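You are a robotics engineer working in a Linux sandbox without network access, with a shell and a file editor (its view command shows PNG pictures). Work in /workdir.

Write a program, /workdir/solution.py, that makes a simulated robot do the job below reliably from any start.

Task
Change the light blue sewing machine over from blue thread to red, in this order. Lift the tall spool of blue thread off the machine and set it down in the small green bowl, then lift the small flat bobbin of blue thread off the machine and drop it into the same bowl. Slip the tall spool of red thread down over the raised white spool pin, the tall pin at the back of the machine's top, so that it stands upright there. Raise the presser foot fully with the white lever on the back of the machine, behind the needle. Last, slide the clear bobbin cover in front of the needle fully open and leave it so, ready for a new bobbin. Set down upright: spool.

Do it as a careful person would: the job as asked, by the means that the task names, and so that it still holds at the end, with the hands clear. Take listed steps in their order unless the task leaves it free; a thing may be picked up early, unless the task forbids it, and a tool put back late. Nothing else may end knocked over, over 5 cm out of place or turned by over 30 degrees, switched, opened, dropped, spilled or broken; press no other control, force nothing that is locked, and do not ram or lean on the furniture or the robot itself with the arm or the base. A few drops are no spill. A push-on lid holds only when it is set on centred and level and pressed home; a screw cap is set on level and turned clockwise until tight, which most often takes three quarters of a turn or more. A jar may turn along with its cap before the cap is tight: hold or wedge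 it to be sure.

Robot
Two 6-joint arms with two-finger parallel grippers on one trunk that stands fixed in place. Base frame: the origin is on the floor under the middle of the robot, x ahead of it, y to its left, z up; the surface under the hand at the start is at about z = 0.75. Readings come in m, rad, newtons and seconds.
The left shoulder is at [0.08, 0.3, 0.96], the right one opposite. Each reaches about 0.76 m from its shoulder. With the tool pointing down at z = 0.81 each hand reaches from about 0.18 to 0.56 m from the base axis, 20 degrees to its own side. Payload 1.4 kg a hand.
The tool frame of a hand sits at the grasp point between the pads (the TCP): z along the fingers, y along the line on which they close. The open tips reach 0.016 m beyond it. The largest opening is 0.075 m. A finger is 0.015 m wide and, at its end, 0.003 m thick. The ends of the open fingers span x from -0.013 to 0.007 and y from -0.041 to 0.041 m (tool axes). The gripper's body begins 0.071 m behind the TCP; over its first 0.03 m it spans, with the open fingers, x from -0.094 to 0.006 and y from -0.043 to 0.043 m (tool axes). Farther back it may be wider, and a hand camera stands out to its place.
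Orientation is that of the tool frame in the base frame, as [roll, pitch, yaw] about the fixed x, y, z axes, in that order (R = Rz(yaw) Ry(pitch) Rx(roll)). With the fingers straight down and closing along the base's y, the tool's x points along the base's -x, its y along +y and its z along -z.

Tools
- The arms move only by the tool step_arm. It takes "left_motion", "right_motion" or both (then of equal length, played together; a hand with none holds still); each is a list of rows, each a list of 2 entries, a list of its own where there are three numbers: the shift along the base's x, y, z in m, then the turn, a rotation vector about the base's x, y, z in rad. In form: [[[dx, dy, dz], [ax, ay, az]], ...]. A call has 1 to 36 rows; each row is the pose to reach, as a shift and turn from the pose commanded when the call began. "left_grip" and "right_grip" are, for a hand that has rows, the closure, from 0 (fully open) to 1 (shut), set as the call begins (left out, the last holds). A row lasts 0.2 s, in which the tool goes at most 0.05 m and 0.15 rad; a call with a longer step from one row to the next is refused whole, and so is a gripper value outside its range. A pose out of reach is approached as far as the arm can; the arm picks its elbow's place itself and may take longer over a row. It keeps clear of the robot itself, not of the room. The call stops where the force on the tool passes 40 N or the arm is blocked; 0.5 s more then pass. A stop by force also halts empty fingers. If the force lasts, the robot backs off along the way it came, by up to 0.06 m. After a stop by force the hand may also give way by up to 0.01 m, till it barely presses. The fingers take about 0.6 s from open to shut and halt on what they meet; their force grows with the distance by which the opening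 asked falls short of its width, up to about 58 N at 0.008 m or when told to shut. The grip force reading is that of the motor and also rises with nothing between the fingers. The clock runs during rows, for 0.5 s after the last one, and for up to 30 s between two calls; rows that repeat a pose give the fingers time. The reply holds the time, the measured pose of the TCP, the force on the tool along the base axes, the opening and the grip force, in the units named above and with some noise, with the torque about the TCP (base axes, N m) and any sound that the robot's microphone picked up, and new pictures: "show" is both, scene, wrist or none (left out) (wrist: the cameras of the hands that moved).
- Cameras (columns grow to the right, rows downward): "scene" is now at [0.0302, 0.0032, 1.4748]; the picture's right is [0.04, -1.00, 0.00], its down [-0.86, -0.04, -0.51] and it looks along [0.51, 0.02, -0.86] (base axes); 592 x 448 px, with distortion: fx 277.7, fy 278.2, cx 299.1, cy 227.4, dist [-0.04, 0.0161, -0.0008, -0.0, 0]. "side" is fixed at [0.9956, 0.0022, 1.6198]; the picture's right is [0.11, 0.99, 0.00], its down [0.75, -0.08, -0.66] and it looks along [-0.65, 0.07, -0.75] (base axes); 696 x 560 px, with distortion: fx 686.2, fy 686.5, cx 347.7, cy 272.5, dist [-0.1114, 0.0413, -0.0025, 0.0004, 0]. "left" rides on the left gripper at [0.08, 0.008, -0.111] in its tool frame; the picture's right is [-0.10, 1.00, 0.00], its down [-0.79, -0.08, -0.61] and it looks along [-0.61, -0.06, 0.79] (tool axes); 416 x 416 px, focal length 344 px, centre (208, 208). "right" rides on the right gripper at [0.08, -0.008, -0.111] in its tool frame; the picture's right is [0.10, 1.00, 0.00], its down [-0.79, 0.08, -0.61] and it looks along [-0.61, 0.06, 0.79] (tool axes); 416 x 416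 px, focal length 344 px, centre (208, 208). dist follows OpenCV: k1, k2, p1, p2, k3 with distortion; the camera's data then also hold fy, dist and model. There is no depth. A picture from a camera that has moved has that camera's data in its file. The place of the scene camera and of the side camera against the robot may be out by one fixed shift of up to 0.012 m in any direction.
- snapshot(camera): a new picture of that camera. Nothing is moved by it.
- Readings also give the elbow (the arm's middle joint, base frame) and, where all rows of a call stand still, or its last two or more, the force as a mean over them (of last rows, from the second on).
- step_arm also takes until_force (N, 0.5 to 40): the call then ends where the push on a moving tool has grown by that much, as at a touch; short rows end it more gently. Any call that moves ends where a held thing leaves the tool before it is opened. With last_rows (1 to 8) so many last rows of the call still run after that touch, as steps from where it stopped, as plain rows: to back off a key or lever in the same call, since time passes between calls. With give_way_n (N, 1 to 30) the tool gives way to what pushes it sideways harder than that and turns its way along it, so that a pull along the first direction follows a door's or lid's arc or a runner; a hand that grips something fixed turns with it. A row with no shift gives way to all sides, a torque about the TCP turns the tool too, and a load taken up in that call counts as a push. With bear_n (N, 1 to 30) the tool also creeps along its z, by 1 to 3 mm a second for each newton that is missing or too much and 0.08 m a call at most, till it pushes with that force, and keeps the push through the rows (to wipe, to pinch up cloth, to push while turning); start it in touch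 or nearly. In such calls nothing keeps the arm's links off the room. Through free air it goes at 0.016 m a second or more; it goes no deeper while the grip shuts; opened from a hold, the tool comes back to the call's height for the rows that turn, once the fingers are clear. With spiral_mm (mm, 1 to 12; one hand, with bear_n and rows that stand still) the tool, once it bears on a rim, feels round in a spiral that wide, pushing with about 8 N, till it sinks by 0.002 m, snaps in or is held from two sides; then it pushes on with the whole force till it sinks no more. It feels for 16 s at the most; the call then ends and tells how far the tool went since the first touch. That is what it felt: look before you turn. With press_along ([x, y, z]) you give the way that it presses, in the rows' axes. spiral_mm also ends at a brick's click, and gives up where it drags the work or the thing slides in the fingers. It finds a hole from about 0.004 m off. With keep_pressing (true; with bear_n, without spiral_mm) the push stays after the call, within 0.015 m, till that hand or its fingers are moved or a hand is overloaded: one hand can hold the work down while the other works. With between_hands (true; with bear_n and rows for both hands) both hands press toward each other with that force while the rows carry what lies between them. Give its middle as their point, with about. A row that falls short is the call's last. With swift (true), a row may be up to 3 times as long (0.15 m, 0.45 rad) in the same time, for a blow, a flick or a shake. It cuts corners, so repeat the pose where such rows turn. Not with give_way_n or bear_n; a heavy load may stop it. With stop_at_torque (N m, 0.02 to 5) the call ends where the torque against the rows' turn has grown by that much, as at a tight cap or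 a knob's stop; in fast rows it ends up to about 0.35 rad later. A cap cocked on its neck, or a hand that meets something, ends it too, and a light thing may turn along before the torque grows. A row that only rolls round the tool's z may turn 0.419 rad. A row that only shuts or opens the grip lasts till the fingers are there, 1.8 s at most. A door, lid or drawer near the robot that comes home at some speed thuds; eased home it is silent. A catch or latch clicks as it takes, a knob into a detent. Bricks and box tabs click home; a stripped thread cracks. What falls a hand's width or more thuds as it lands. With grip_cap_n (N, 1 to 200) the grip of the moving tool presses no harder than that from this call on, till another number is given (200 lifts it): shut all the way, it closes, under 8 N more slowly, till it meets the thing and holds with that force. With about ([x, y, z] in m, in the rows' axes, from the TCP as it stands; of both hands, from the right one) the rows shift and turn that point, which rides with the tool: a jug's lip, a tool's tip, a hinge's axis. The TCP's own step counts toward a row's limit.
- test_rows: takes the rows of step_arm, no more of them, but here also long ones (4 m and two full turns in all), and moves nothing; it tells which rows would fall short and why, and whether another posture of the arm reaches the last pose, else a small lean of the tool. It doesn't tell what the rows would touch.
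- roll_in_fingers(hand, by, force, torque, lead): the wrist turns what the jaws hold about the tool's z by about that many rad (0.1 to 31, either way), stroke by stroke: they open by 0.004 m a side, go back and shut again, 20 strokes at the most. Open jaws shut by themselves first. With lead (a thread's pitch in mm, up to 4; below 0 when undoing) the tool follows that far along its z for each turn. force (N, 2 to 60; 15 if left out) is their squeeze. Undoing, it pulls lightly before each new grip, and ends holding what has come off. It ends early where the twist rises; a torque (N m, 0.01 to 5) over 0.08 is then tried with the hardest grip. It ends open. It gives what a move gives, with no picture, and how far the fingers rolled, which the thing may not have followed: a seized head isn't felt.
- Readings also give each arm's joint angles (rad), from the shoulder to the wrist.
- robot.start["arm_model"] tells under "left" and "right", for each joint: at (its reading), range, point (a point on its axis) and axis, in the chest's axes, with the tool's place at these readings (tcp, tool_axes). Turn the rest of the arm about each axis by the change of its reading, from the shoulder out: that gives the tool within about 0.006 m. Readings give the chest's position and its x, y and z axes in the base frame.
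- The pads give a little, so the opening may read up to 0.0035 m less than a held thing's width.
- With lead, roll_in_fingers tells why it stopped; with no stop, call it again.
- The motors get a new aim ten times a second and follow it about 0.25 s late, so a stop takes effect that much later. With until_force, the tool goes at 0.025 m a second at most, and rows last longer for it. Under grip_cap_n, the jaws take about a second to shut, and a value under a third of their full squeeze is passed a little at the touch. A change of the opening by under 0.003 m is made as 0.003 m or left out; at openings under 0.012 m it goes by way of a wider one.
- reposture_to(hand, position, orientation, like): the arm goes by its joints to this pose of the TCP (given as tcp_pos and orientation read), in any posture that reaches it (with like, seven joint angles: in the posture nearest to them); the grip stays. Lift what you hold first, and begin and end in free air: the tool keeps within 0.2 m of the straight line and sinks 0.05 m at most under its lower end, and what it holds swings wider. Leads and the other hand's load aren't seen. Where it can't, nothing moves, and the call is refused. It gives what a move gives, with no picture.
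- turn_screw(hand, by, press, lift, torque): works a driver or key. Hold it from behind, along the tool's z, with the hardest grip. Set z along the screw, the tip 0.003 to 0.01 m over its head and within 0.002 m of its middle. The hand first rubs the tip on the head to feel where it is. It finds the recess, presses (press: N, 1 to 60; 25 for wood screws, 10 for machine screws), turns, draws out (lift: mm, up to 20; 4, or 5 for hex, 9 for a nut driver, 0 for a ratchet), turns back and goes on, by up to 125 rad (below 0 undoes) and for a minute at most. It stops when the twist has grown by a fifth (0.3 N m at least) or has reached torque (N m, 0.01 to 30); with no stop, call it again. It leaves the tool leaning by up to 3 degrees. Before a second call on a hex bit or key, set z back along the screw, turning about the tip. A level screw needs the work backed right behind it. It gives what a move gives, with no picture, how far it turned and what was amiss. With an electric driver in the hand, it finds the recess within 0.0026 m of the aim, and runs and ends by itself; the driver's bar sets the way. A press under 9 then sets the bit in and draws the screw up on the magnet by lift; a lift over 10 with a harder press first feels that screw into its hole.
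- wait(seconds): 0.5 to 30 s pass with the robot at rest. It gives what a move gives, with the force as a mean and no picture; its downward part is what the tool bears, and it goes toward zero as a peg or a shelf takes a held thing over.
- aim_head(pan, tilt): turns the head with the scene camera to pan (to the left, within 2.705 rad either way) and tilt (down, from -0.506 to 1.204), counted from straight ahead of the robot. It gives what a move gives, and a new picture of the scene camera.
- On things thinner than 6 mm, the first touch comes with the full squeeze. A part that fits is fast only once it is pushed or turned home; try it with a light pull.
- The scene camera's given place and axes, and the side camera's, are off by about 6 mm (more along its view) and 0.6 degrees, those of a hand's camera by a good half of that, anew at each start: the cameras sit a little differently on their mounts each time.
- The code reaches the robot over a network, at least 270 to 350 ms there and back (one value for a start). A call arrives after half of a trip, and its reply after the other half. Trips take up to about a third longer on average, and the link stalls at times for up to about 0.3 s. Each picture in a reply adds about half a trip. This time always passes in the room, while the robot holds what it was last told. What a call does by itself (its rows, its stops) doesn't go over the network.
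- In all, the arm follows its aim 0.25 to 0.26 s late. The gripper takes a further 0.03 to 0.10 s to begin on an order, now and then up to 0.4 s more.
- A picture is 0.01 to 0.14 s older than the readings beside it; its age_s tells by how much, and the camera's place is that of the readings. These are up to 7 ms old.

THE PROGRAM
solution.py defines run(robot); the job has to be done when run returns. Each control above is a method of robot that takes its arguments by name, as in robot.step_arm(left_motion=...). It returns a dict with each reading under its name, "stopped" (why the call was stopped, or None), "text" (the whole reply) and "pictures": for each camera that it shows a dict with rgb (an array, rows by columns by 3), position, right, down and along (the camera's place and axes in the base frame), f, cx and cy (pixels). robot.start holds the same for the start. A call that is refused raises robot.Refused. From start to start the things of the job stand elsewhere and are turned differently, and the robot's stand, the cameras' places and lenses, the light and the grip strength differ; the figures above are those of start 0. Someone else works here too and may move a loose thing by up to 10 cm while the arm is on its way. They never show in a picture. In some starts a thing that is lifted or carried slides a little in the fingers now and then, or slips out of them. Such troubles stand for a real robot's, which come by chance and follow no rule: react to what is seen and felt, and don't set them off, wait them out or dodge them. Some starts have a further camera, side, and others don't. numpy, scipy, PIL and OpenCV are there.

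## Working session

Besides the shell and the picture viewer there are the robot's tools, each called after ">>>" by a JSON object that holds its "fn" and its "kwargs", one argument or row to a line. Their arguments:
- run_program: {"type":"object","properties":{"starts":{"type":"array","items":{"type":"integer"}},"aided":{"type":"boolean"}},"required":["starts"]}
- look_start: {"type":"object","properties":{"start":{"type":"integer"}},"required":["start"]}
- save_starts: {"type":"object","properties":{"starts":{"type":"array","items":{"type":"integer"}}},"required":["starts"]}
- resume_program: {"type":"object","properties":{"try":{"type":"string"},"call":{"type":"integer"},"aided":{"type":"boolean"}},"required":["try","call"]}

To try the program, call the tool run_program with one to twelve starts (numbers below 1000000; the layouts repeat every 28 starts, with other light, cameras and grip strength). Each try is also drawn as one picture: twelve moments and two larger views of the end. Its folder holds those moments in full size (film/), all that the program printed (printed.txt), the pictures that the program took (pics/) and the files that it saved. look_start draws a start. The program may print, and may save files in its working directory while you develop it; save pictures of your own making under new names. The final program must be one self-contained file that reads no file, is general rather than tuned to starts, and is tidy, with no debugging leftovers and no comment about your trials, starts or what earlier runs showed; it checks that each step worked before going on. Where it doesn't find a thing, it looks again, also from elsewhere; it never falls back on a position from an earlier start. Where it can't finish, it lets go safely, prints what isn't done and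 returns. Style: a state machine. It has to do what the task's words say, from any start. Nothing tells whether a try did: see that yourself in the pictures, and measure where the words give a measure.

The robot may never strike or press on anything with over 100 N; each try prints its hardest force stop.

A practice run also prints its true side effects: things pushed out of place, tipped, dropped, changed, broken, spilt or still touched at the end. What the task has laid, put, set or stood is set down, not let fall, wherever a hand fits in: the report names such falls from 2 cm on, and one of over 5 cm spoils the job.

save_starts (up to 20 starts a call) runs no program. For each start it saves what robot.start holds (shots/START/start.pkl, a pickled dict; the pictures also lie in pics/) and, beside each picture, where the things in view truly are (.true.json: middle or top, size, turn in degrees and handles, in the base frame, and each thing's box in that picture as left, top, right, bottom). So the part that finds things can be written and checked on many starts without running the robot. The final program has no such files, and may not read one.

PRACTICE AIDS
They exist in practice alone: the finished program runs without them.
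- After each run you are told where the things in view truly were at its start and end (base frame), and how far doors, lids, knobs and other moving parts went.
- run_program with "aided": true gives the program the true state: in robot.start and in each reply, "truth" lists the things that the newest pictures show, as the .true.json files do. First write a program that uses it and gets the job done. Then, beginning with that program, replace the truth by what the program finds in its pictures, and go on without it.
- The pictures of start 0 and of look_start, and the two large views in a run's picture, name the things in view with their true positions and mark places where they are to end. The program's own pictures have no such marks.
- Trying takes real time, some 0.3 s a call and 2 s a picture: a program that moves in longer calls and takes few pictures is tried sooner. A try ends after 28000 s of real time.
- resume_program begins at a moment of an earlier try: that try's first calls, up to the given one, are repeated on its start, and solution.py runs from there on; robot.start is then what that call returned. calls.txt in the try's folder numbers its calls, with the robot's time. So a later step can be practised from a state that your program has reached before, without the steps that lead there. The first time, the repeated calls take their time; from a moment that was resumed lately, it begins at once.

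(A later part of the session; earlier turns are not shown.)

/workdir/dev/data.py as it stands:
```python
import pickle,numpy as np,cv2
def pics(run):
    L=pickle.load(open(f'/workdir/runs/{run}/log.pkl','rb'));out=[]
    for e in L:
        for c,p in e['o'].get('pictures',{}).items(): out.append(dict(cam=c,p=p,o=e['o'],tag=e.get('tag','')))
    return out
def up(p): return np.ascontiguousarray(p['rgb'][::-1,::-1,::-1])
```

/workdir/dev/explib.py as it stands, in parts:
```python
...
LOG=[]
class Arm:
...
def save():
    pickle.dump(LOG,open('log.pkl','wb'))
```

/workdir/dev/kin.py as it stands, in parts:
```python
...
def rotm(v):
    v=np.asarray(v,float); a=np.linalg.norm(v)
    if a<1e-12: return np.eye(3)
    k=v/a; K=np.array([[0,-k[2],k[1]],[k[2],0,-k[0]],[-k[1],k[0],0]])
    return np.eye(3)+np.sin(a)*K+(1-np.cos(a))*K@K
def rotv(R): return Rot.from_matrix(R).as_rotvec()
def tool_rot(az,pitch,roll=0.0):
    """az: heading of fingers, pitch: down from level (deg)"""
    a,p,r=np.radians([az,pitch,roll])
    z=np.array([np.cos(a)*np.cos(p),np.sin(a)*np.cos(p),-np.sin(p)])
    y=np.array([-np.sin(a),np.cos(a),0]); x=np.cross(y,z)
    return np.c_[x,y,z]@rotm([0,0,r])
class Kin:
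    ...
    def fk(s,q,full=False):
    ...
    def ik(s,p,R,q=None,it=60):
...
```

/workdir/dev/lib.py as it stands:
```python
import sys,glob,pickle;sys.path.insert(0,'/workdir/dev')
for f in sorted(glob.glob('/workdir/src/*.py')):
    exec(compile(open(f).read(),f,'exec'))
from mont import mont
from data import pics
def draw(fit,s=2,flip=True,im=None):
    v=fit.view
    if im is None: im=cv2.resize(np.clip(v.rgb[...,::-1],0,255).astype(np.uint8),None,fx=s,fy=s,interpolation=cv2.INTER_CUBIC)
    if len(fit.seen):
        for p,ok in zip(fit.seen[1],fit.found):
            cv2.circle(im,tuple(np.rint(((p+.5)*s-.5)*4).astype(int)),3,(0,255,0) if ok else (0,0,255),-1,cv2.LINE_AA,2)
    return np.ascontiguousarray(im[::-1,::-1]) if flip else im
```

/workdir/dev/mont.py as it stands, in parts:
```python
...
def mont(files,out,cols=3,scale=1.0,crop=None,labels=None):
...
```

View /workdir/start0/pics/000_side.png

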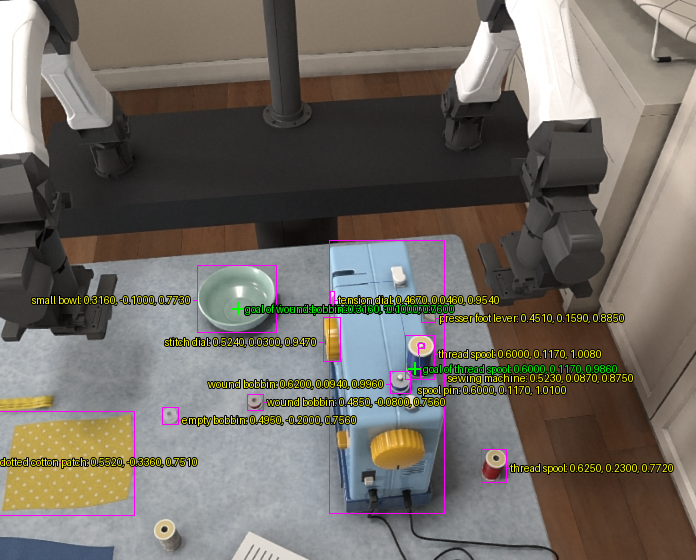

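View /workdir/start0/pics/000_scene.png

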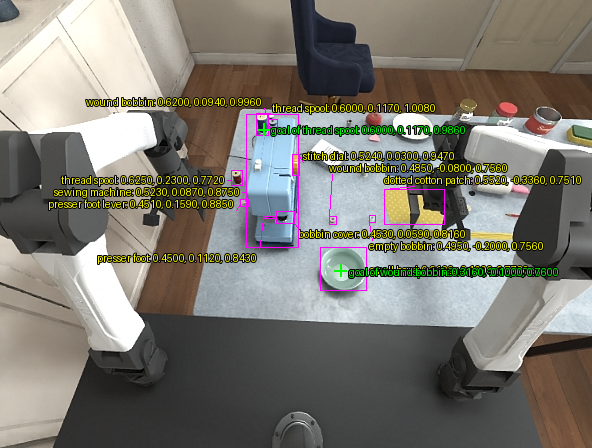

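```bash
cd /workdir/dev && cat mont.py && python -c "
from lib import *
from data import up
P=pics('004_start38')
print(len(P))
mont([up(P[i]['p']) for i in (6,7,8,9,10,11,16,17,18,19,20,21)],'/tmp/m.png',4,1,labels=[str(i) for i in (6,7,8,9,10,11,16,17,18,19,20,21)])
mont([up(P[i]['p']) for i in (26,27,28,35,36,40,41,42,43,44,45,46)],'/tmp/m2.png',4,1,labels=[str(i) for i in (26,27,28,35,36,40,41,42,43,44,45,46)])
"
```

```text
import sys,cv2,numpy as np
def mont(files,out,cols=3,scale=1.0,crop=None,labels=None):
    ims=[]
    for i,f in enumerate(files):
        im=cv2.imread(f) if isinstance(f,str) else f.copy()
        if crop: im=im[crop[1]:crop[3],crop[0]:crop[2]]
        im=cv2.resize(im,None,fx=scale,fy=scale,interpolation=cv2.INTER_CUBIC if scale>1 else cv2.INTER_AREA)
        l=labels[i] if labels else (f[-28:] if isinstance(f,str) else '')
        cv2.putText(im,str(l),(3,14),0,0.45,(0,255,255),1)
        ims.append(im)
    h=max(i.shape[0] for i in ims);w=max(i.shape[1] for i in ims)
    rows=(len(ims)+cols-1)//cols
    M=np.zeros((rows*h,cols*w,3),np.uint8)
    for k,im in enumerate(ims):
        M[k//cols*h:k//cols*h+im.shape[0],k%cols*w:k%cols*w+im.shape[1]]=im
    cv2.imwrite(out,M)
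if __name__=='__main__':
    mont(sys.argv[4:],sys.argv[1],int(sys.argv[2]),float(sys.argv[3]))
53
```

View /tmp/m.png

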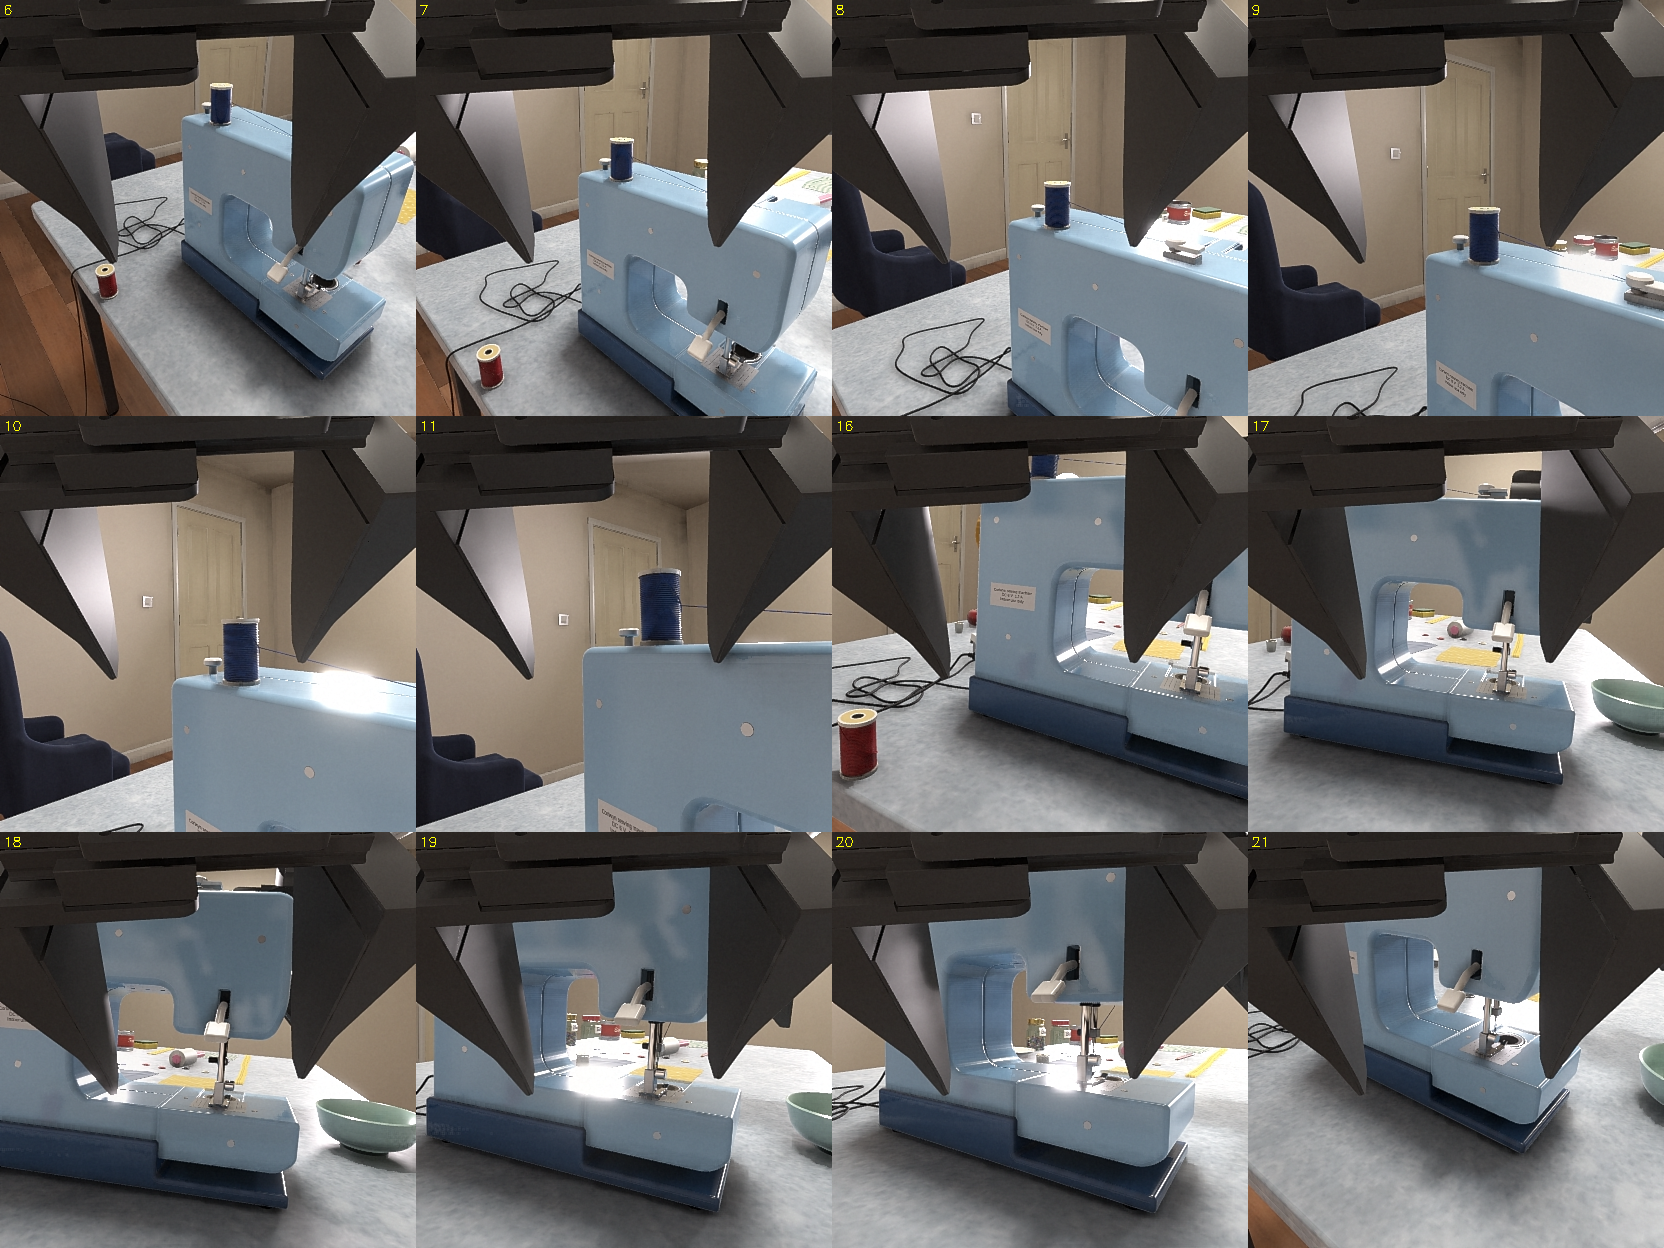

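View /tmp/m2.png

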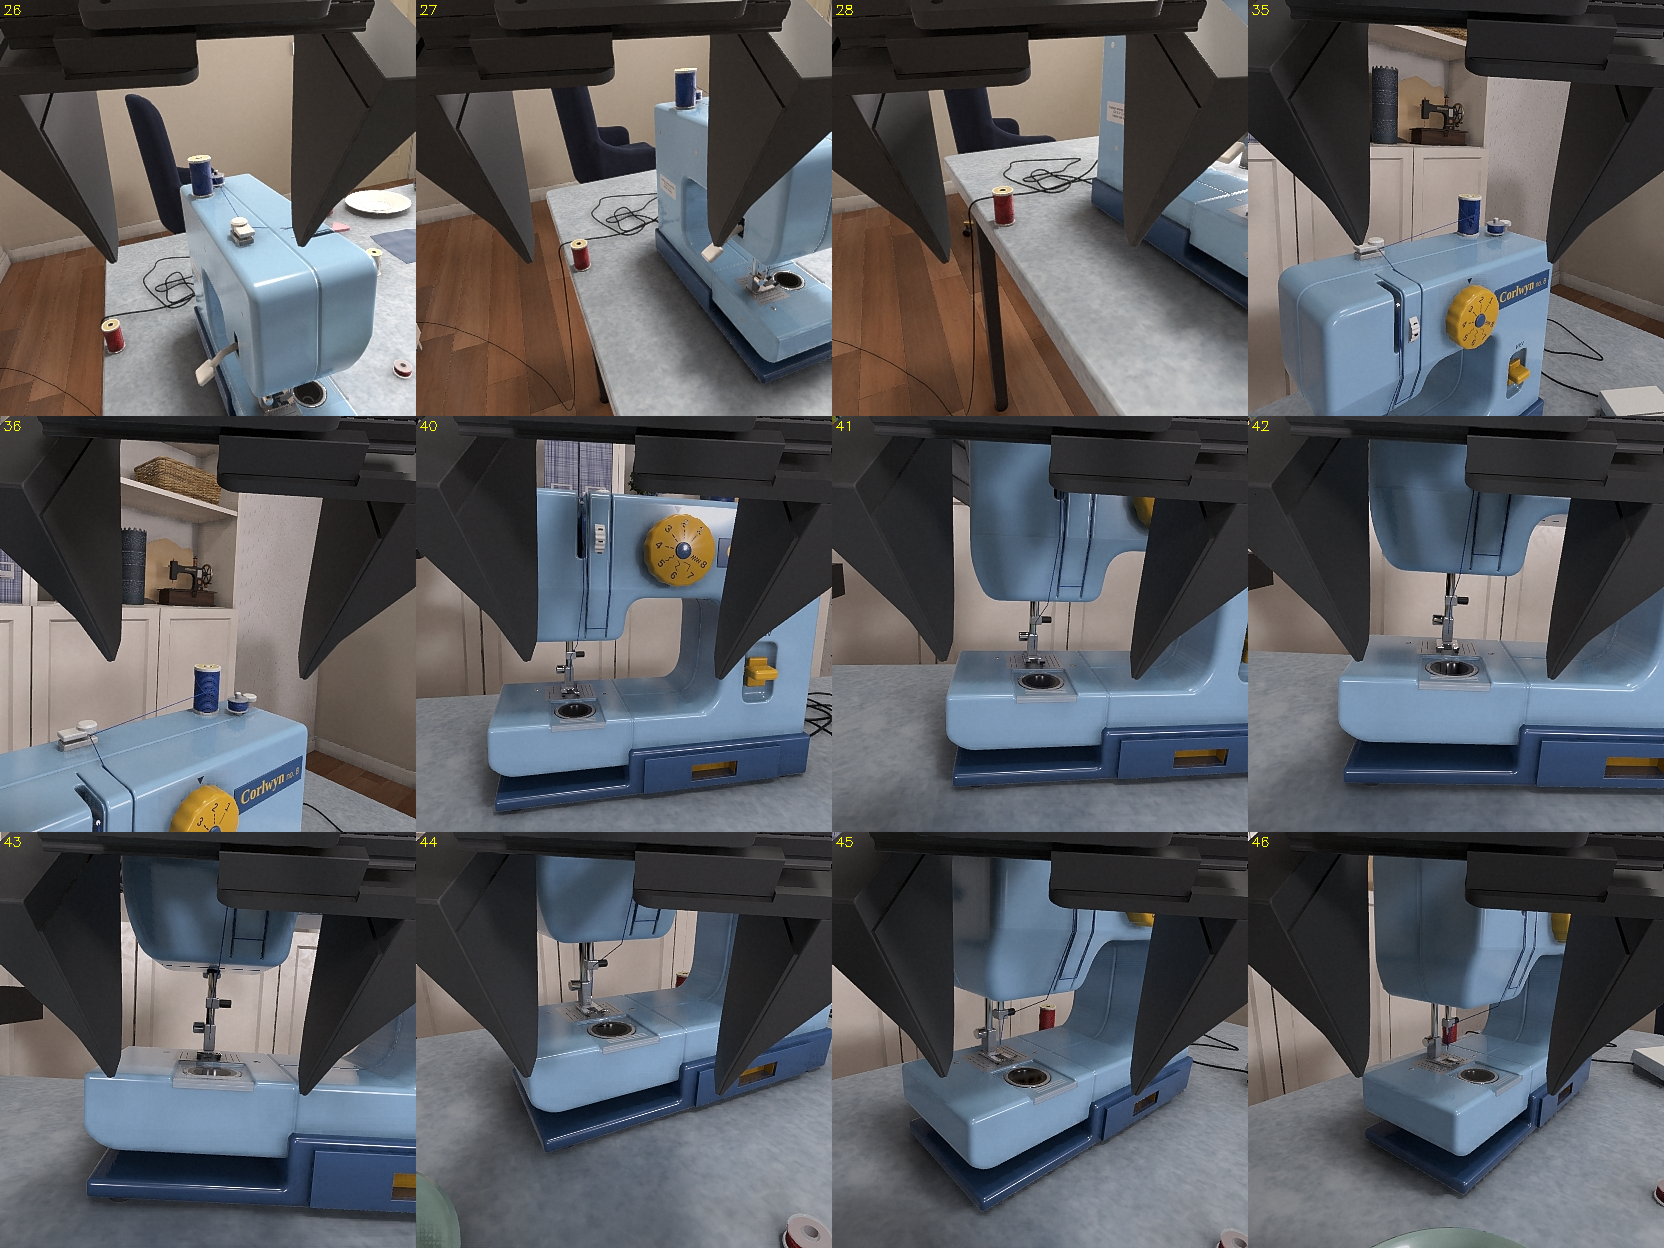

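```bash
cd /workdir/dev && cat > fr.py <<'E'
from lib import *
from kin import Kin
np.set_printoptions(linewidth=200,suppress=True,precision=3)
L=pickle.load(open(f'/workdir/runs/{sys.argv[1]}/log.pkl','rb'))
st=L[0]['o']
print({k:v for k,v in st.items() if k not in('pictures','text','truth')})
print(L[1]['o']['text'])
for h in('left',):
    K=Kin(st['arm_model'][h],np.array(st['chest position']))
    q=np.array(st[h+'_joint angles'])[Kin.J]
    p=np.array(st[h+'_tcp_pos']);R=Rotation.from_euler('xyz',st[h+'_orientation']).as_matrix()
    X=[];Y=[]
    for e in L[1:]:
        if e['h']!=h or 'rows' not in e: continue
        d,v=e['rows'][h+'_motion'][-1];p=p+d;R=rotm(v)@R
        o=e['o'];q0=q;q=np.array(o[h+'_joint angles'])[Kin.J];qc,n=K.ik(p,R,q)
        J=K.fk(q,True)[4];tau=J.T@np.r_[o[h+'_contact_force'],o[h+'_moment']]
        print('dq',(q-q0).round(2),'lag',((qc-q)*1000).round(0),'tau',tau.round(2),round(n,3),o['stopped'])
        X.append(qc-q);Y.append(tau)
    X=np.array(X);Y=np.array(Y)
    for j in range(6):
        c=np.polyfit(X[:,j],Y[:,j],1);print(j,c,(Y[:,j]-np.polyval(c,X[:,j])).std())
E
python fr.py 004_start38
```

```text
{'stopped': None, 'time': 0.0, 'left_tcp_pos': [0.398, 0.2996, 0.8854], 'left_orientation': [3.135, 0.007, 3.131], 'left_contact_force': [0.2, 0.2, 0.3], 'left_moment': [-0.01, 0.01, 0.0], 'left_finger_gap': 0.075, 'left_grasp_force': 0.1, 'left_joint angles': [0.005, 0.464, 0.0, 1.63, 1.042, 1.578, -0.005], 'left_elbow': [0.1981, 0.2988, 1.1961], 'right_tcp_pos': [0.3972, -0.3028, 0.8847], 'right_orientation': [-3.136, 0.0, -3.142], 'right_contact_force': [-0.6, 0.2, 0.1], 'right_moment': [0.01, 0.01, 0.01], 'right_finger_gap': 0.075, 'right_grasp_force': 0.0, 'right_joint angles': [-0.003, 0.468, 0.0, 1.628, 1.045, 1.576, -0.005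], 'right_elbow': [0.199, -0.3008, 1.1961], 'chest position': [-0.0, -0.0002, 0.96], 'chest axes': [[1.0, 0.0, 0.0], [0.0, 1.0, 0.0], [0.0, 0.0, 1.0]], 'head pan, tilt': [-0.148, 0.904], 'arm_model': {'left': {'at': [0.00541, 0.46356, 0.0, 1.62961, 1.04179, 1.57743, -0.00454], 'range': [[-2.58309, 3.01942], [-1.53589, 2.05949], [0.0, 0.0], [0.03491, 3.05433], [-1.53589, 1.53589], [0.03491, 3.10669], [-2.05949, 2.05949]], 'point': [[0.06, 0.3, -0.0409], [0.08, 0.2999, 0.0], [0.08, 0.2999, 0.0], [0.198, 0.2992, 0.2361], [0.4403, 0.2979, 0.1659], [0.4803, 0.2977, 0.0922], [0.441, 0.2982, 0.0566]], 'axis': [[0.0, 0.0, -1.0], [0.0054, 1.0, 0.0], [0.0, 0.0, 0.0], [0.0054, 1.0, 0.0], [0.0054, 1.0, 0.0], [1.0, -0.0054, 0.0066], [-0.0066, -0.0066, 1.0]], 'slides': [False, False, False, False, False, False, False], 'tcp': [0.3979, 0.2995, -0.0747], 'tool_axes': [[-0.9999, 0.01, -0.0066], [0.0099, 0.9999, 0.0067], [0.0066, 0.0066, -1.0]]}, 'right': {'at': [-0.00401, 0.4674, 0.0, 1.62822, 1.04563, 1.5769, -0.00489], 'range': [[-2.58309, 3.01942], [-1.53589, 2.05949], [0.0, 0.0], [0.03491, 3.05433], [-1.53589, 1.53589], [0.03491, 3.10669], [-2.05949, 2.05949]], 'point': [[0.06, -0.3, -0.0409], [0.08, -0.3001, 0.0], [0.08, -0.3001, 0.0], [0.199, -0.3005, 0.2357], [0.441, -0.3015, 0.1649], [0.4806, -0.3017, 0.0909], [0.4411, -0.3018, 0.0556]], 'axis': [[0.0, 0.0, 1.0], [0.0041, 1.0, 0.0], [0.0, 0.0, 0.0], [0.0041, 1.0, 0.0], [0.0041, 1.0, 0.0], [-1.0, 0.0041, -0.0003], [0.0003, -0.006, -1.0]], 'slides': [False, False, False, False, False, False, False], 'tcp': [0.3971, -0.3026, -0.0755], 'tool_axes': [[-1.0, -0.0007, -0.0003], [-0.0007, 1.0, -0.006], [0.0003, -0.006, -1.0]]}}}
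time: 2.3
left_tcp_pos: [0.3976, 0.2289, 0.9945]
left_orientation: [-3.141, 0.328, 2.716]
left_contact_force: [-0.3, -0.1, -1.4]
left_mean force: [0.84, -0.16, -1.63]
left_moment: [0.02, 0.0, 0.03]
left_finger_gap: 0.075
left_grasp_force: 0.2
left_joint angles: [0.199, 0.147, 0.0, 1.606, 1.072, 1.499, -0.215]
left_elbow: [0.117, 0.288, 1.2209]
right_tcp_pos: [0.3972, -0.303, 0.8848]
right_orientation: [-3.135, 0.0, -3.142]
right_contact_force: [0.5, -0.8, 0.2]
right_mean force: [0.0, -0.21, -0.09]
right_moment: [0.03, -0.01, -0.02]
right_finger_gap: 0.075
right_grasp_force: 0.1
right_joint angles: [-0.005, 0.468, 0.0, 1.628, 1.045, 1.578, -0.005]
right_elbow: [0.199, -0.3008, 1.1961]
left joints allow a turn about the tool's z of: [1.92, -2.443]
chest position: [-0.0, -0.0002, 0.96]
chest axes: [[1.0, 0.0, 0.0], [0.0, 1.0, 0.0], [0.0, 0.0, 1.0]]
head pan, tilt: [-0.148, 0.904]
dq [ 0.19 -0.32 -0.02  0.03 -0.08 -0.21] lag [  2.  -9. -11.  -4.  -8.  -7.] tau [0.02 0.45 0.47 0.12 0.   0.03] 0.0 None
dq [ 0.09  0.   -0.14  0.01 -0.03  0.01] lag [ 1. -2.  1. -3. -4. -8.] tau [-0.4   0.03 -0.17 -0.19  0.16  0.03] 0.0 None
dq [ 0.07  0.05 -0.11 -0.02 -0.02 -0.01] lag [  2.  12. -11.   1.  -7.  -6.] tau [ 0.26  0.34  1.05  0.83 -0.14  0.1 ] 0.0 None
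dq [-0.02  0.05 -0.03 -0.16 -0.11 -0.06] lag [-4.  7. -6. -5. -7. -3.] tau [ 0.47  0.96  2.02  1.5  -0.1   0.14] 0.0 None
dq [ 0.01  0.07 -0.05 -0.17 -0.02  0.04] lag [  3.  10. -12.  -0.  -7.   7.] tau [-0.41  0.76  1.8   1.39  0.19 -0.  ] 0.0 None
dq [ 0.03  0.12 -0.11 -0.12 -0.01  0.05] lag [ 3.  8. -0. -3. -3.  3.] tau [-0.08 -0.32 -0.22 -0.06  0.05 -0.03] 0.0 None
dq [ 0.03  0.07  0.04 -0.22  0.01  0.04] lag [  4.  13.  11. -13.  -2.   1.] tau [-0.62 -0.9  -0.5  -0.08  0.13 -0.06] 0.0 None
dq [ 0.02  0.07  0.07 -0.21  0.01  0.02] lag [  0.   9.   8. -18.  -6.   4.] tau [-0.36 -0.86 -0.31 -0.    0.05 -0.03] 0.0 None
dq [-0.01 -0.04  0.34 -0.52 -0.03  0.06] lag [ -2. -14.   4. -13.  -9.   4.] tau [ 0.32  0.42 -0.77 -0.39  0.11 -0.06] 0.0 None
dq [-0.17  0.   -0.09  0.07 -0.43 -0.1 ] lag [ -2.  19. -17.  20.  -4.  -3.] tau [ 1.04 -0.04  0.62  0.33 -0.43  0.15] 0.0 None
dq [-0.04  0.03 -0.21  0.64  0.06 -0.28] lag [ -3.  17. -18.   9.   8.  -4.] tau [ 1.01  0.44  2.02  1.5  -0.54  0.24] 0.0 None
dq [-0.01  0.1   0.01  0.03  0.07 -0.1 ] lag [-5. 14. -0.  3.  4. -8.] tau [ 0.73  0.24  1.02  0.74 -0.36  0.14] 0.0 None
dq [-0.01 -0.07  0.15  0.06 -0.01 -0.13] lag [ -4. -13.   0.   6.  -8.  -4.] tau [-1.08 -0.44 -1.62 -1.16  0.45 -0.18] 0.0 None
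dq [-0.01 -0.05  0.05  0.17 -0.15 -0.3 ] lag [ -3. -11.  -2.  10.  -8.  -5.] tau [-0.91  0.19 -0.97 -0.89  0.44 -0.16] 0.0 None
dq [ 0.07 -0.01  0.12 -0.16 -0.06  0.02] lag [  2. -12.   3.   1.  -7.  -2.] tau [-0.08  0.33  0.03 -0.11  0.15 -0.01] 0.0 None
dq [ 0.11 -0.16  0.28 -0.38  0.2   0.38] lag [  1. -14.   7.  -7.  -0.   4.] tau [-1.02 -0.31 -1.44 -0.85  0.43 -0.19] 0.0 None
dq [ 0.08 -0.04  0.17 -0.29  0.17  0.24] lag [  4. -11.   4.  -5.   7.   3.] tau [-0.38  0.15 -0.34 -0.17  0.16 -0.05] 0.0 None
dq [ 0.05 -0.08 -0.27  0.66  0.21 -0.01] lag [ 1. -8. -9.  2.  3. -1.] tau [-0.18  0.92  0.97  0.36  0.06  0.01] 0.0 None
dq [ 0.16 -0.19  0.25 -0.19  0.25  0.34] lag [  2. -12.   6.  -8.   2.   5.] tau [-0.2  -0.27 -1.34 -0.86  0.06 -0.05] 0.0 None
dq [ 0.28  0.08 -0.08  0.06  0.39  0.5 ] lag [  2.  12. -15.   7.   6.   7.] tau [-0.3   0.39  1.34  0.88  0.1  -0.14] 0.0 None
dq [ 0.14  0.28 -0.4   0.34  0.19  0.41] lag [ 3. 13. -9.  7. 13.  8.] tau [-0.67  0.75  1.89  1.27  0.13 -0.27] 0.0 None
dq [-0.18 -0.16 -0.22  0.34 -0.28 -0.38] lag [ -6. -14.  -8.   6. -11.  -7.] tau [ 0.22  0.53  0.43  0.05 -0.08  0.05] 0.0 None
dq [-0.04  0.1  -0.37  0.16  0.05  0.  ] lag [-5.  4. -3.  3.  2.  3.] tau [-0.54  1.04  2.08  1.71  0.08 -0.23] 0.0 None
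dq [-0.25 -0.4   0.7  -0.31 -0.18 -0.26] lag [ -6. -12.   8.  -9. -10. -13.] tau [ 0.26 -0.37 -1.29 -0.89 -0.07  0.1 ] 0.0 None
dq [-0.27  0.21  0.27 -0.54 -0.22 -0.31] lag [-1. 13.  1. -4. -3. -6.] tau [ 0.05 -0.52  0.14  0.31 -0.01  0.08] 0.0 None
dq [-0.04  0.34 -0.27 -0.17 -0.03 -0.03] lag [-3. 12. -7. -2. -6. -5.] tau [-0.17  0.14  1.33  0.9   0.07  0.04] 0.0 None
dq [-0.02  0.25 -0.18 -0.22 -0.03 -0.01] lag [-7. 16. -7. -6. -9. -1.] tau [-0.02 -0.37  1.    0.73  0.01  0.04] 0.0 None
dq [-0.1  -0.53  0.24  0.46 -0.05 -0.08] lag [ -3. -11.   3.   9.  -5.  -8.] tau [ 0.19 -0.52 -1.41 -0.94 -0.06  0.04] 0.0 None
dq [ 0.3  -0.54  0.64 -0.59  0.55  0.31] lag [  2.  -6.   9. -16.  -0.  -1.] tau [ 0.09 -0.09 -1.09 -0.57 -0.13  0.01] 0.0 None
0 [-45.908  -0.129] 0.49919683435205925
1 [0.353 0.105] 0.520684582296563
2 [-109.844   -0.043] 0.7686626002089066
3 [22.627  0.213] 0.796461822043644
4 [-6.445  0.014] 0.2167343709003899
5 [-13.331  -0.029] 0.09499649777615528
```

```bash
cd /workdir && cat > dev/e3.py <<'E'
def run(robot):
    LOG.append(dict(tag='start',h='',o=robot.start))
    O=np.array([t['centre'] for t in robot.start['truth'] if t['name']=='spool pin'][0]);O[2]=0.75
    L=Arm(robot,'left');K=L.k
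    p=L.p.copy();R=L.R.copy()
    def cmd(q,hold=0,**kw):
        nonlocal p,R
        p2,R2=K.fk(q);d=p2-p;v=rotv(R2@R.T)
        n=max(1,int(np.ceil(max(np.linalg.norm(d)/.03,np.linalg.norm(v)/.1))))
        L.rows([(d*min(i,n)/n,v*min(i,n)/n) for i in range(1,n+1+hold)],**kw);p,R=p2,R2
        LOG[-1]['qc']=q
    try:
        q=L.q
        for w in [(-0.25,0.26,0.25,-25,70),(-0.24,0.22,0.28,-30,65),(-0.22,0.18,0.30,-35,60),(-0.18,0.17,0.30,-40,50),(-0.11,0.16,0.26,-45,35)]:
            q,n=K.ik(O+w[:3],tool_rot(*w[3:]),q);cmd(q,2,show='wrist',tag='way')
        s=np.array([1,1,-1,1,1,1.])
        for k in list(range(0,16))+list(range(14,-16,-1))+list(range(-14,16)): cmd(q+s*k*.002,tag='sweep')
        cmd(q,2,tag='c');robot.wait(seconds=3);cmd(q,2,tag='c')
        for j in range(6):
            for sg in(1,-1):
                e=np.eye(6)[j]*sg
                cmd(q+e*.06,tag='out');cmd(q-e*.005,2,show='wrist',tag=f'back{j}')
        for a in(.04,.025):
          for rep in range(2):
            cmd(q+.05*s*(-1)**rep,tag='out')
            rows=[]
            for i in range(16):
                p2,R2=K.fk(q+s*a*(1-i/15)*(-1)**(i//2));rows.append((p2-p,rotv(R2@R.T)))
            L.rows(rows,tag='dither',swift=True);p,R=p2,R2;LOG[-1]['qc']=q
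    finally: save()
E
cat dev/kin.py dev/explib.py dev/e3.py > solution.py; python - <<'E'
import json
print(json.dumps(json.load(open('/workdir/shots/21/pics/000_scene.true.json')))[:2500])
E
```

```text
{"time_s": 0.0, "things": [{"name": "thread spool", "centre": [0.65, -0.083, 1.008], "size": [0.026, 0.026, 0.044], "yaw": 0.0, "tilt": 0, "foot_top_z": [0.986, 1.03], "box": [296, 120, 307, 141]}, {"name": "small bowl", "centre": [0.318, -0.114, 0.773], "size": [0.12, 0.117, 0.046], "yaw": -45.0, "tilt": 0, "foot_top_z": [0.75, 0.796], "box": [305, 264, 353, 309]}, {"name": "wound bobbin", "centre": [0.67, -0.106, 0.996], "size": [0.02, 0.02, 0.012], "yaw": 0.0, "tilt": 0, "foot_top_z": [0.99, 1.001], "box": [306, 125, 312, 134]}, {"name": "thread spool", "centre": [0.668, 0.019, 0.772], "size": [0.026, 0.026, 0.044], "yaw": 143.0, "tilt": 0, "foot_top_z": [0.75, 0.794], "box": [264, 184, 273, 199]}, {"name": "spool pin seat", "top": [0.65, -0.083, 0.986], "size": [0.03, 0.03], "yaw": 0.0}, {"name": "presser foot lever", "centre": [0.501, -0.041, 0.885], "handles": [[0.501, -0.035, 0.88]], "moves": "turns", "axis": [1.0, 0.0, 0.0], "pivot": [0.501, -0.067, 0.9], "now": -0.0, "shut_open": [0.0, 55.0], "box": [286, 203, 301, 213]}, {"name": "bobbin cover", "centre": [0.503, -0.141, 0.816], "handles": [[0.503, -0.157, 0.817]], "moves": "slides", "axis": [0.0, -1.0, 0.0], "now": 0.0, "shut_open": [0.0, 0.034]}, {"name": "wound bobbin", "centre": [0.535, -0.28, 0.756], "size": [0.02, 0.02, 0.012], "yaw": 0.0, "tilt": 0, "foot_top_z": [0.75, 0.762], "box": [364, 216, 372, 222]}, {"name": "stitch dial", "centre": [0.574, -0.17, 0.947], "handles": [[0.574, -0.171, 0.947]], "moves": "turns", "axis": [0.0, 1.0, 0.0], "pivot": [0.574, -0.165, 0.947], "now": 40.0, "shut_open": [0.0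, 280.0], "box": [336, 157, 343, 175]}, {"name": "presser foot", "centre": [0.5, -0.088, 0.843], "moves": "slides", "axis": [0.0, 0.0, 1.0], "now": -0.0, "shut_open": [0.0, 0.008], "box": [306, 219, 318, 224]}, {"name": "sewing machine", "centre": [0.573, -0.113, 0.875], "size": [0.272, 0.109, 0.251], "yaw": 0.0, "tilt": 0, "foot_top_z": [0.75, 1.001], "box": [291, 122, 346, 253]}, {"name": "dotted cotton patch", "centre": [0.602, -0.536, 0.751], "corners": [[0.662, -0.451, 0.751], [0.535, -0.458, 0.752], [0.539, -0.624, 0.751], [0.667, -0.618, 0.751]], "top_z": 0.752, "own_corners": [[0.539, -0.624, 0.751], [0.667, -0.618, 0.751], [0.662, -0.451, 0.751], [0.535, -0.458, 0.752]], "lies_open": 1.0, "box": [422, 181, 471, 213]}, {"name": "winder spindle", "centre": [0.67, -0.106, 0.995], "moves": "turns", "axis": [0.0, 0.0, 1.0], "pivot": [0.67, -0.106, 0.986], "now": -0.0, "shut_open": [0.0,
```

>>> {"fn": "run_program", "kwargs": {
  "starts": [21],
  "aided": true
}}

```text
start 21: the program crashed; ended at 0 s after 0 calls; force stops 0; side effects: none; picture: runs/005_start21/film.png
truly, at the start (base frame, m): thread spool middle [0.65, -0.083, 1.008], turned 0.0 degrees; small bowl middle [0.318, -0.114, 0.773], turned -45.0 degrees; wound bobbin middle [0.67, -0.106, 0.996], turned 0.0 degrees; thread spool middle [0.668, 0.019, 0.772], turned 143.0 degrees; spool pin seat top [0.65, -0.083, 0.986], turned 0.0 degrees; presser foot lever middle [0.501, -0.041, 0.885], turned to -0.0 degrees (shut 0.0, open 55.0); bobbin cover middle [0.503, -0.141, 0.816], slid to 0.0 (shut 0.0, open 0.034); wound bobbin middle [0.535, -0.28, 0.756], turned 0.0 degrees; stitch dial middle [0.574, -0.17, 0.947], turned to 40.0 degrees (shut 0.0, open 280.0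); presser foot middle [0.5, -0.088, 0.843], slid to -0.0 (shut 0.0, open 0.008); sewing machine middle [0.573, -0.113, 0.875], turned 0.0 degrees; dotted cotton patch middle [0.602, -0.536, 0.751], its own corners [[0.539, -0.624, 0.751], [0.667, -0.618, 0.751], [0.662, -0.451, 0.751], [0.535, -0.458, 0.752]], 100% lying open; winder spindle middle [0.67, -0.106, 0.995], turned to -0.0 degrees (shut 0.0, open 360.0); power switch middle [0.713, -0.141, 0.853], slid to -0.0 (shut 0.0, open 0.01); thread spool middle [0.725, -0.39, 0.772], turned 0.0 degrees; pedal plug middle [0.718, -0.135, 0.809], turned 90.0 degrees
truly, at the end (base frame, m): thread spool middle [0.65, -0.083, 1.008], turned 0.0 degrees; small bowl middle [0.318, -0.114, 0.773], turned -45.0 degrees; wound bobbin middle [0.67, -0.106, 0.996], turned 0.0 degrees; thread spool middle [0.668, 0.019, 0.772], turned 143.0 degrees; spool pin seat top [0.65, -0.083, 0.986], turned 0.0 degrees; presser foot lever middle [0.501, -0.041, 0.885], turned to -0.0 degrees (shut 0.0, open 55.0); bobbin cover middle [0.503, -0.141, 0.816], slid to 0.0 (shut 0.0, open 0.034); wound bobbin middle [0.535, -0.28, 0.756], turned 0.0 degrees; stitch dial middle [0.574, -0.17, 0.947], turned to 40.0 degrees (shut 0.0, open 280.0); presser foot middle [0.5, -0.088, 0.843], slid to -0.0 (shut 0.0, open 0.008); sewing machine middle [0.573, -0.113, 0.875], turned 0.0 degrees; dotted cotton patch middle [0.602, -0.536, 0.751], its own corners [[0.539, -0.624, 0.751], [0.667, -0.618, 0.751], [0.662, -0.451, 0.751], [0.535, -0.458, 0.752]], 100% lying open; winder spindle middle [0.67, -0.106, 0.995], turned to -0.0 degrees (shut 0.0, open 360.0); power switch middle [0.713, -0.141, 0.853], slid to -0.0 (shut 0.0, open 0.01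); thread spool middle [0.725, -0.39, 0.772], turned 0.0 degrees; pedal plug middle [0.718, -0.135, 0.809], turned 90.0 degrees
truly, parts that move: presser foot lever turns from 0 (shut) to 55 (open) degrees: -0 at the start, -0 to -0 on the way, -0 at the end; bobbin cover slides from 0 (shut) to 34 (open) mm: 0 at the start, 0 to 0 on the way, 0 at the end; stitch dial turns from 0 (shut) to 280 (open) degrees: 40 at the start, 40 to 40 on the way, 40 at the end; presser foot slides from 0 (shut) to 8 (open) mm: -0 at the start, -0 to -0 on the way, -0 at the end; winder spindle turns from 0 (shut) to 360 (open) degrees: -0 at the start, -0 to -0 on the way, -0 at the end; power switch slides from 0 (shut) to 10 (open) mm: -0 at the start, -0 to -0 on the way, -0 at the end
Traceback (most recent call last):
  File "solution.py", line 72, in run
    O=np.array([t['centre'] for t in robot.start['truth'] if t['name']=='spool pin'][0]);O[2]=0.75
               ~~~~~~~~~~~~~~~~~~~~~~~~~~~~~~~~~~~~~~~~~~~~~~~~~~~~~~~~~~~~~~~~~~~~~^^^
IndexError: list index out of range
```

```bash
cd /workdir && sed -i "s/t\['centre'\] for t in robot.start\['truth'\] if t\['name'\]=='spool pin'/t['top'] for t in robot.start['truth'] if t['name']=='spool pin seat'/" dev/e3.py && cat dev/kin.py dev/explib.py dev/e3.py > solution.py
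```

```text
(no output)
```

>>> {"fn": "run_program", "kwargs": {
  "starts": [21],
  "aided": true
}}

```text
start 21: the program ran to its end; ended at 158 s after 116 calls; force stops 0; side effects: none; picture: runs/006_start21/film.png
truly, at the start (base frame, m): thread spool middle [0.65, -0.083, 1.008], turned 0.0 degrees; small bowl middle [0.318, -0.114, 0.773], turned -45.0 degrees; wound bobbin middle [0.67, -0.106, 0.996], turned 0.0 degrees; thread spool middle [0.668, 0.019, 0.772], turned 143.0 degrees; spool pin seat top [0.65, -0.083, 0.986], turned 0.0 degrees; presser foot lever middle [0.501, -0.041, 0.885], turned to -0.0 degrees (shut 0.0, open 55.0); bobbin cover middle [0.503, -0.141, 0.816], slid to 0.0 (shut 0.0, open 0.034); wound bobbin middle [0.535, -0.28, 0.756], turned 0.0 degrees; stitch dial middle [0.574, -0.17, 0.947], turned to 40.0 degrees (shut 0.0, open 280.0); presser foot middle [0.5, -0.088, 0.843], slid to -0.0 (shut 0.0, open 0.008); sewing machine middle [0.573, -0.113, 0.875], turned 0.0 degrees; dotted cotton patch middle [0.602, -0.536, 0.751], its own corners [[0.539, -0.624, 0.751], [0.667, -0.618, 0.751], [0.662, -0.451, 0.751], [0.535, -0.458, 0.752]], 100% lying open; winder spindle middle [0.67, -0.106, 0.995], turned to -0.0 degrees (shut 0.0, open 360.0); power switch middle [0.713, -0.141, 0.853], slid to -0.0 (shut 0.0, open 0.01); thread spool middle [0.725, -0.39, 0.772], turned 0.0 degrees; pedal plug middle [0.718, -0.135, 0.809], turned 90.0 degrees
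truly, at the end (base frame, m): thread spool middle [0.65, -0.083, 1.008], turned 0.0 degrees; small bowl middle [0.318, -0.114, 0.773], turned -45.0 degrees; wound bobbin middle [0.67, -0.106, 0.996], turned 0.0 degrees; thread spool middle [0.668, 0.019, 0.772], turned 143.0 degrees; spool pin seat top [0.65, -0.083, 0.986], turned 0.0 degrees; presser foot lever middle [0.501, -0.041, 0.885], turned to -0.0 degrees (shut 0.0, open 55.0); bobbin cover middle [0.503, -0.141, 0.816], slid to 0.0 (shut 0.0, open 0.034); wound bobbin middle [0.535, -0.28, 0.756], turned 0.0 degrees; winder spindle middle [0.67, -0.106, 0.995], turned to -0.0 degrees (shut 0.0, open 360.0); stitch dial middle [0.574, -0.17, 0.947], turned to 40.0 degrees (shut 0.0, open 280.0); sewing machine middle [0.573, -0.113, 0.875], turned 0.0 degrees; presser foot middle [0.5, -0.088, 0.843], slid to -0.0 (shut 0.0, open 0.008); handwheel middle [0.72, -0.113, 0.94], turned to -0.0 degrees (shut 0.0, open 360.0); power switch middle [0.713, -0.141, 0.853], slid to -0.0 (shut 0.0, open 0.01); power plug middle [0.72, -0.093, 0.802], turned 90.0 degrees; pedal plug middle [0.718, -0.135, 0.809], turned 90.0 degrees
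truly, parts that move: presser foot lever turns from 0 (shut) to 55 (open) degrees: -0 at the start, -0 to -0 on the way, -0 at the end; bobbin cover slides from 0 (shut) to 34 (open) mm: 0 at the start, 0 to 0 on the way, 0 at the end; stitch dial turns from 0 (shut) to 280 (open) degrees: 40 at the start, 40 to 40 on the way, 40 at the end; presser foot slides from 0 (shut) to 8 (open) mm: -0 at the start, -0 to -0 on the way, -0 at the end; winder spindle turns from 0 (shut) to 360 (open) degrees: -0 at the start, -0 to -0 on the way, -0 at the end; power switch slides from 0 (shut) to 10 (open) mm: -0 at the start, -0 to -0 on the way, -0 at the end; needle bar slides from 0 (shut) to 22 (open) mm: 0.3 at the start, 0.3 to 0.3 on the way, 0.3 at the end; handwheel turns from 0 (shut) to 360 (open) degrees: -0 at the start, -0 to -0 on the way, -0 at the end
```

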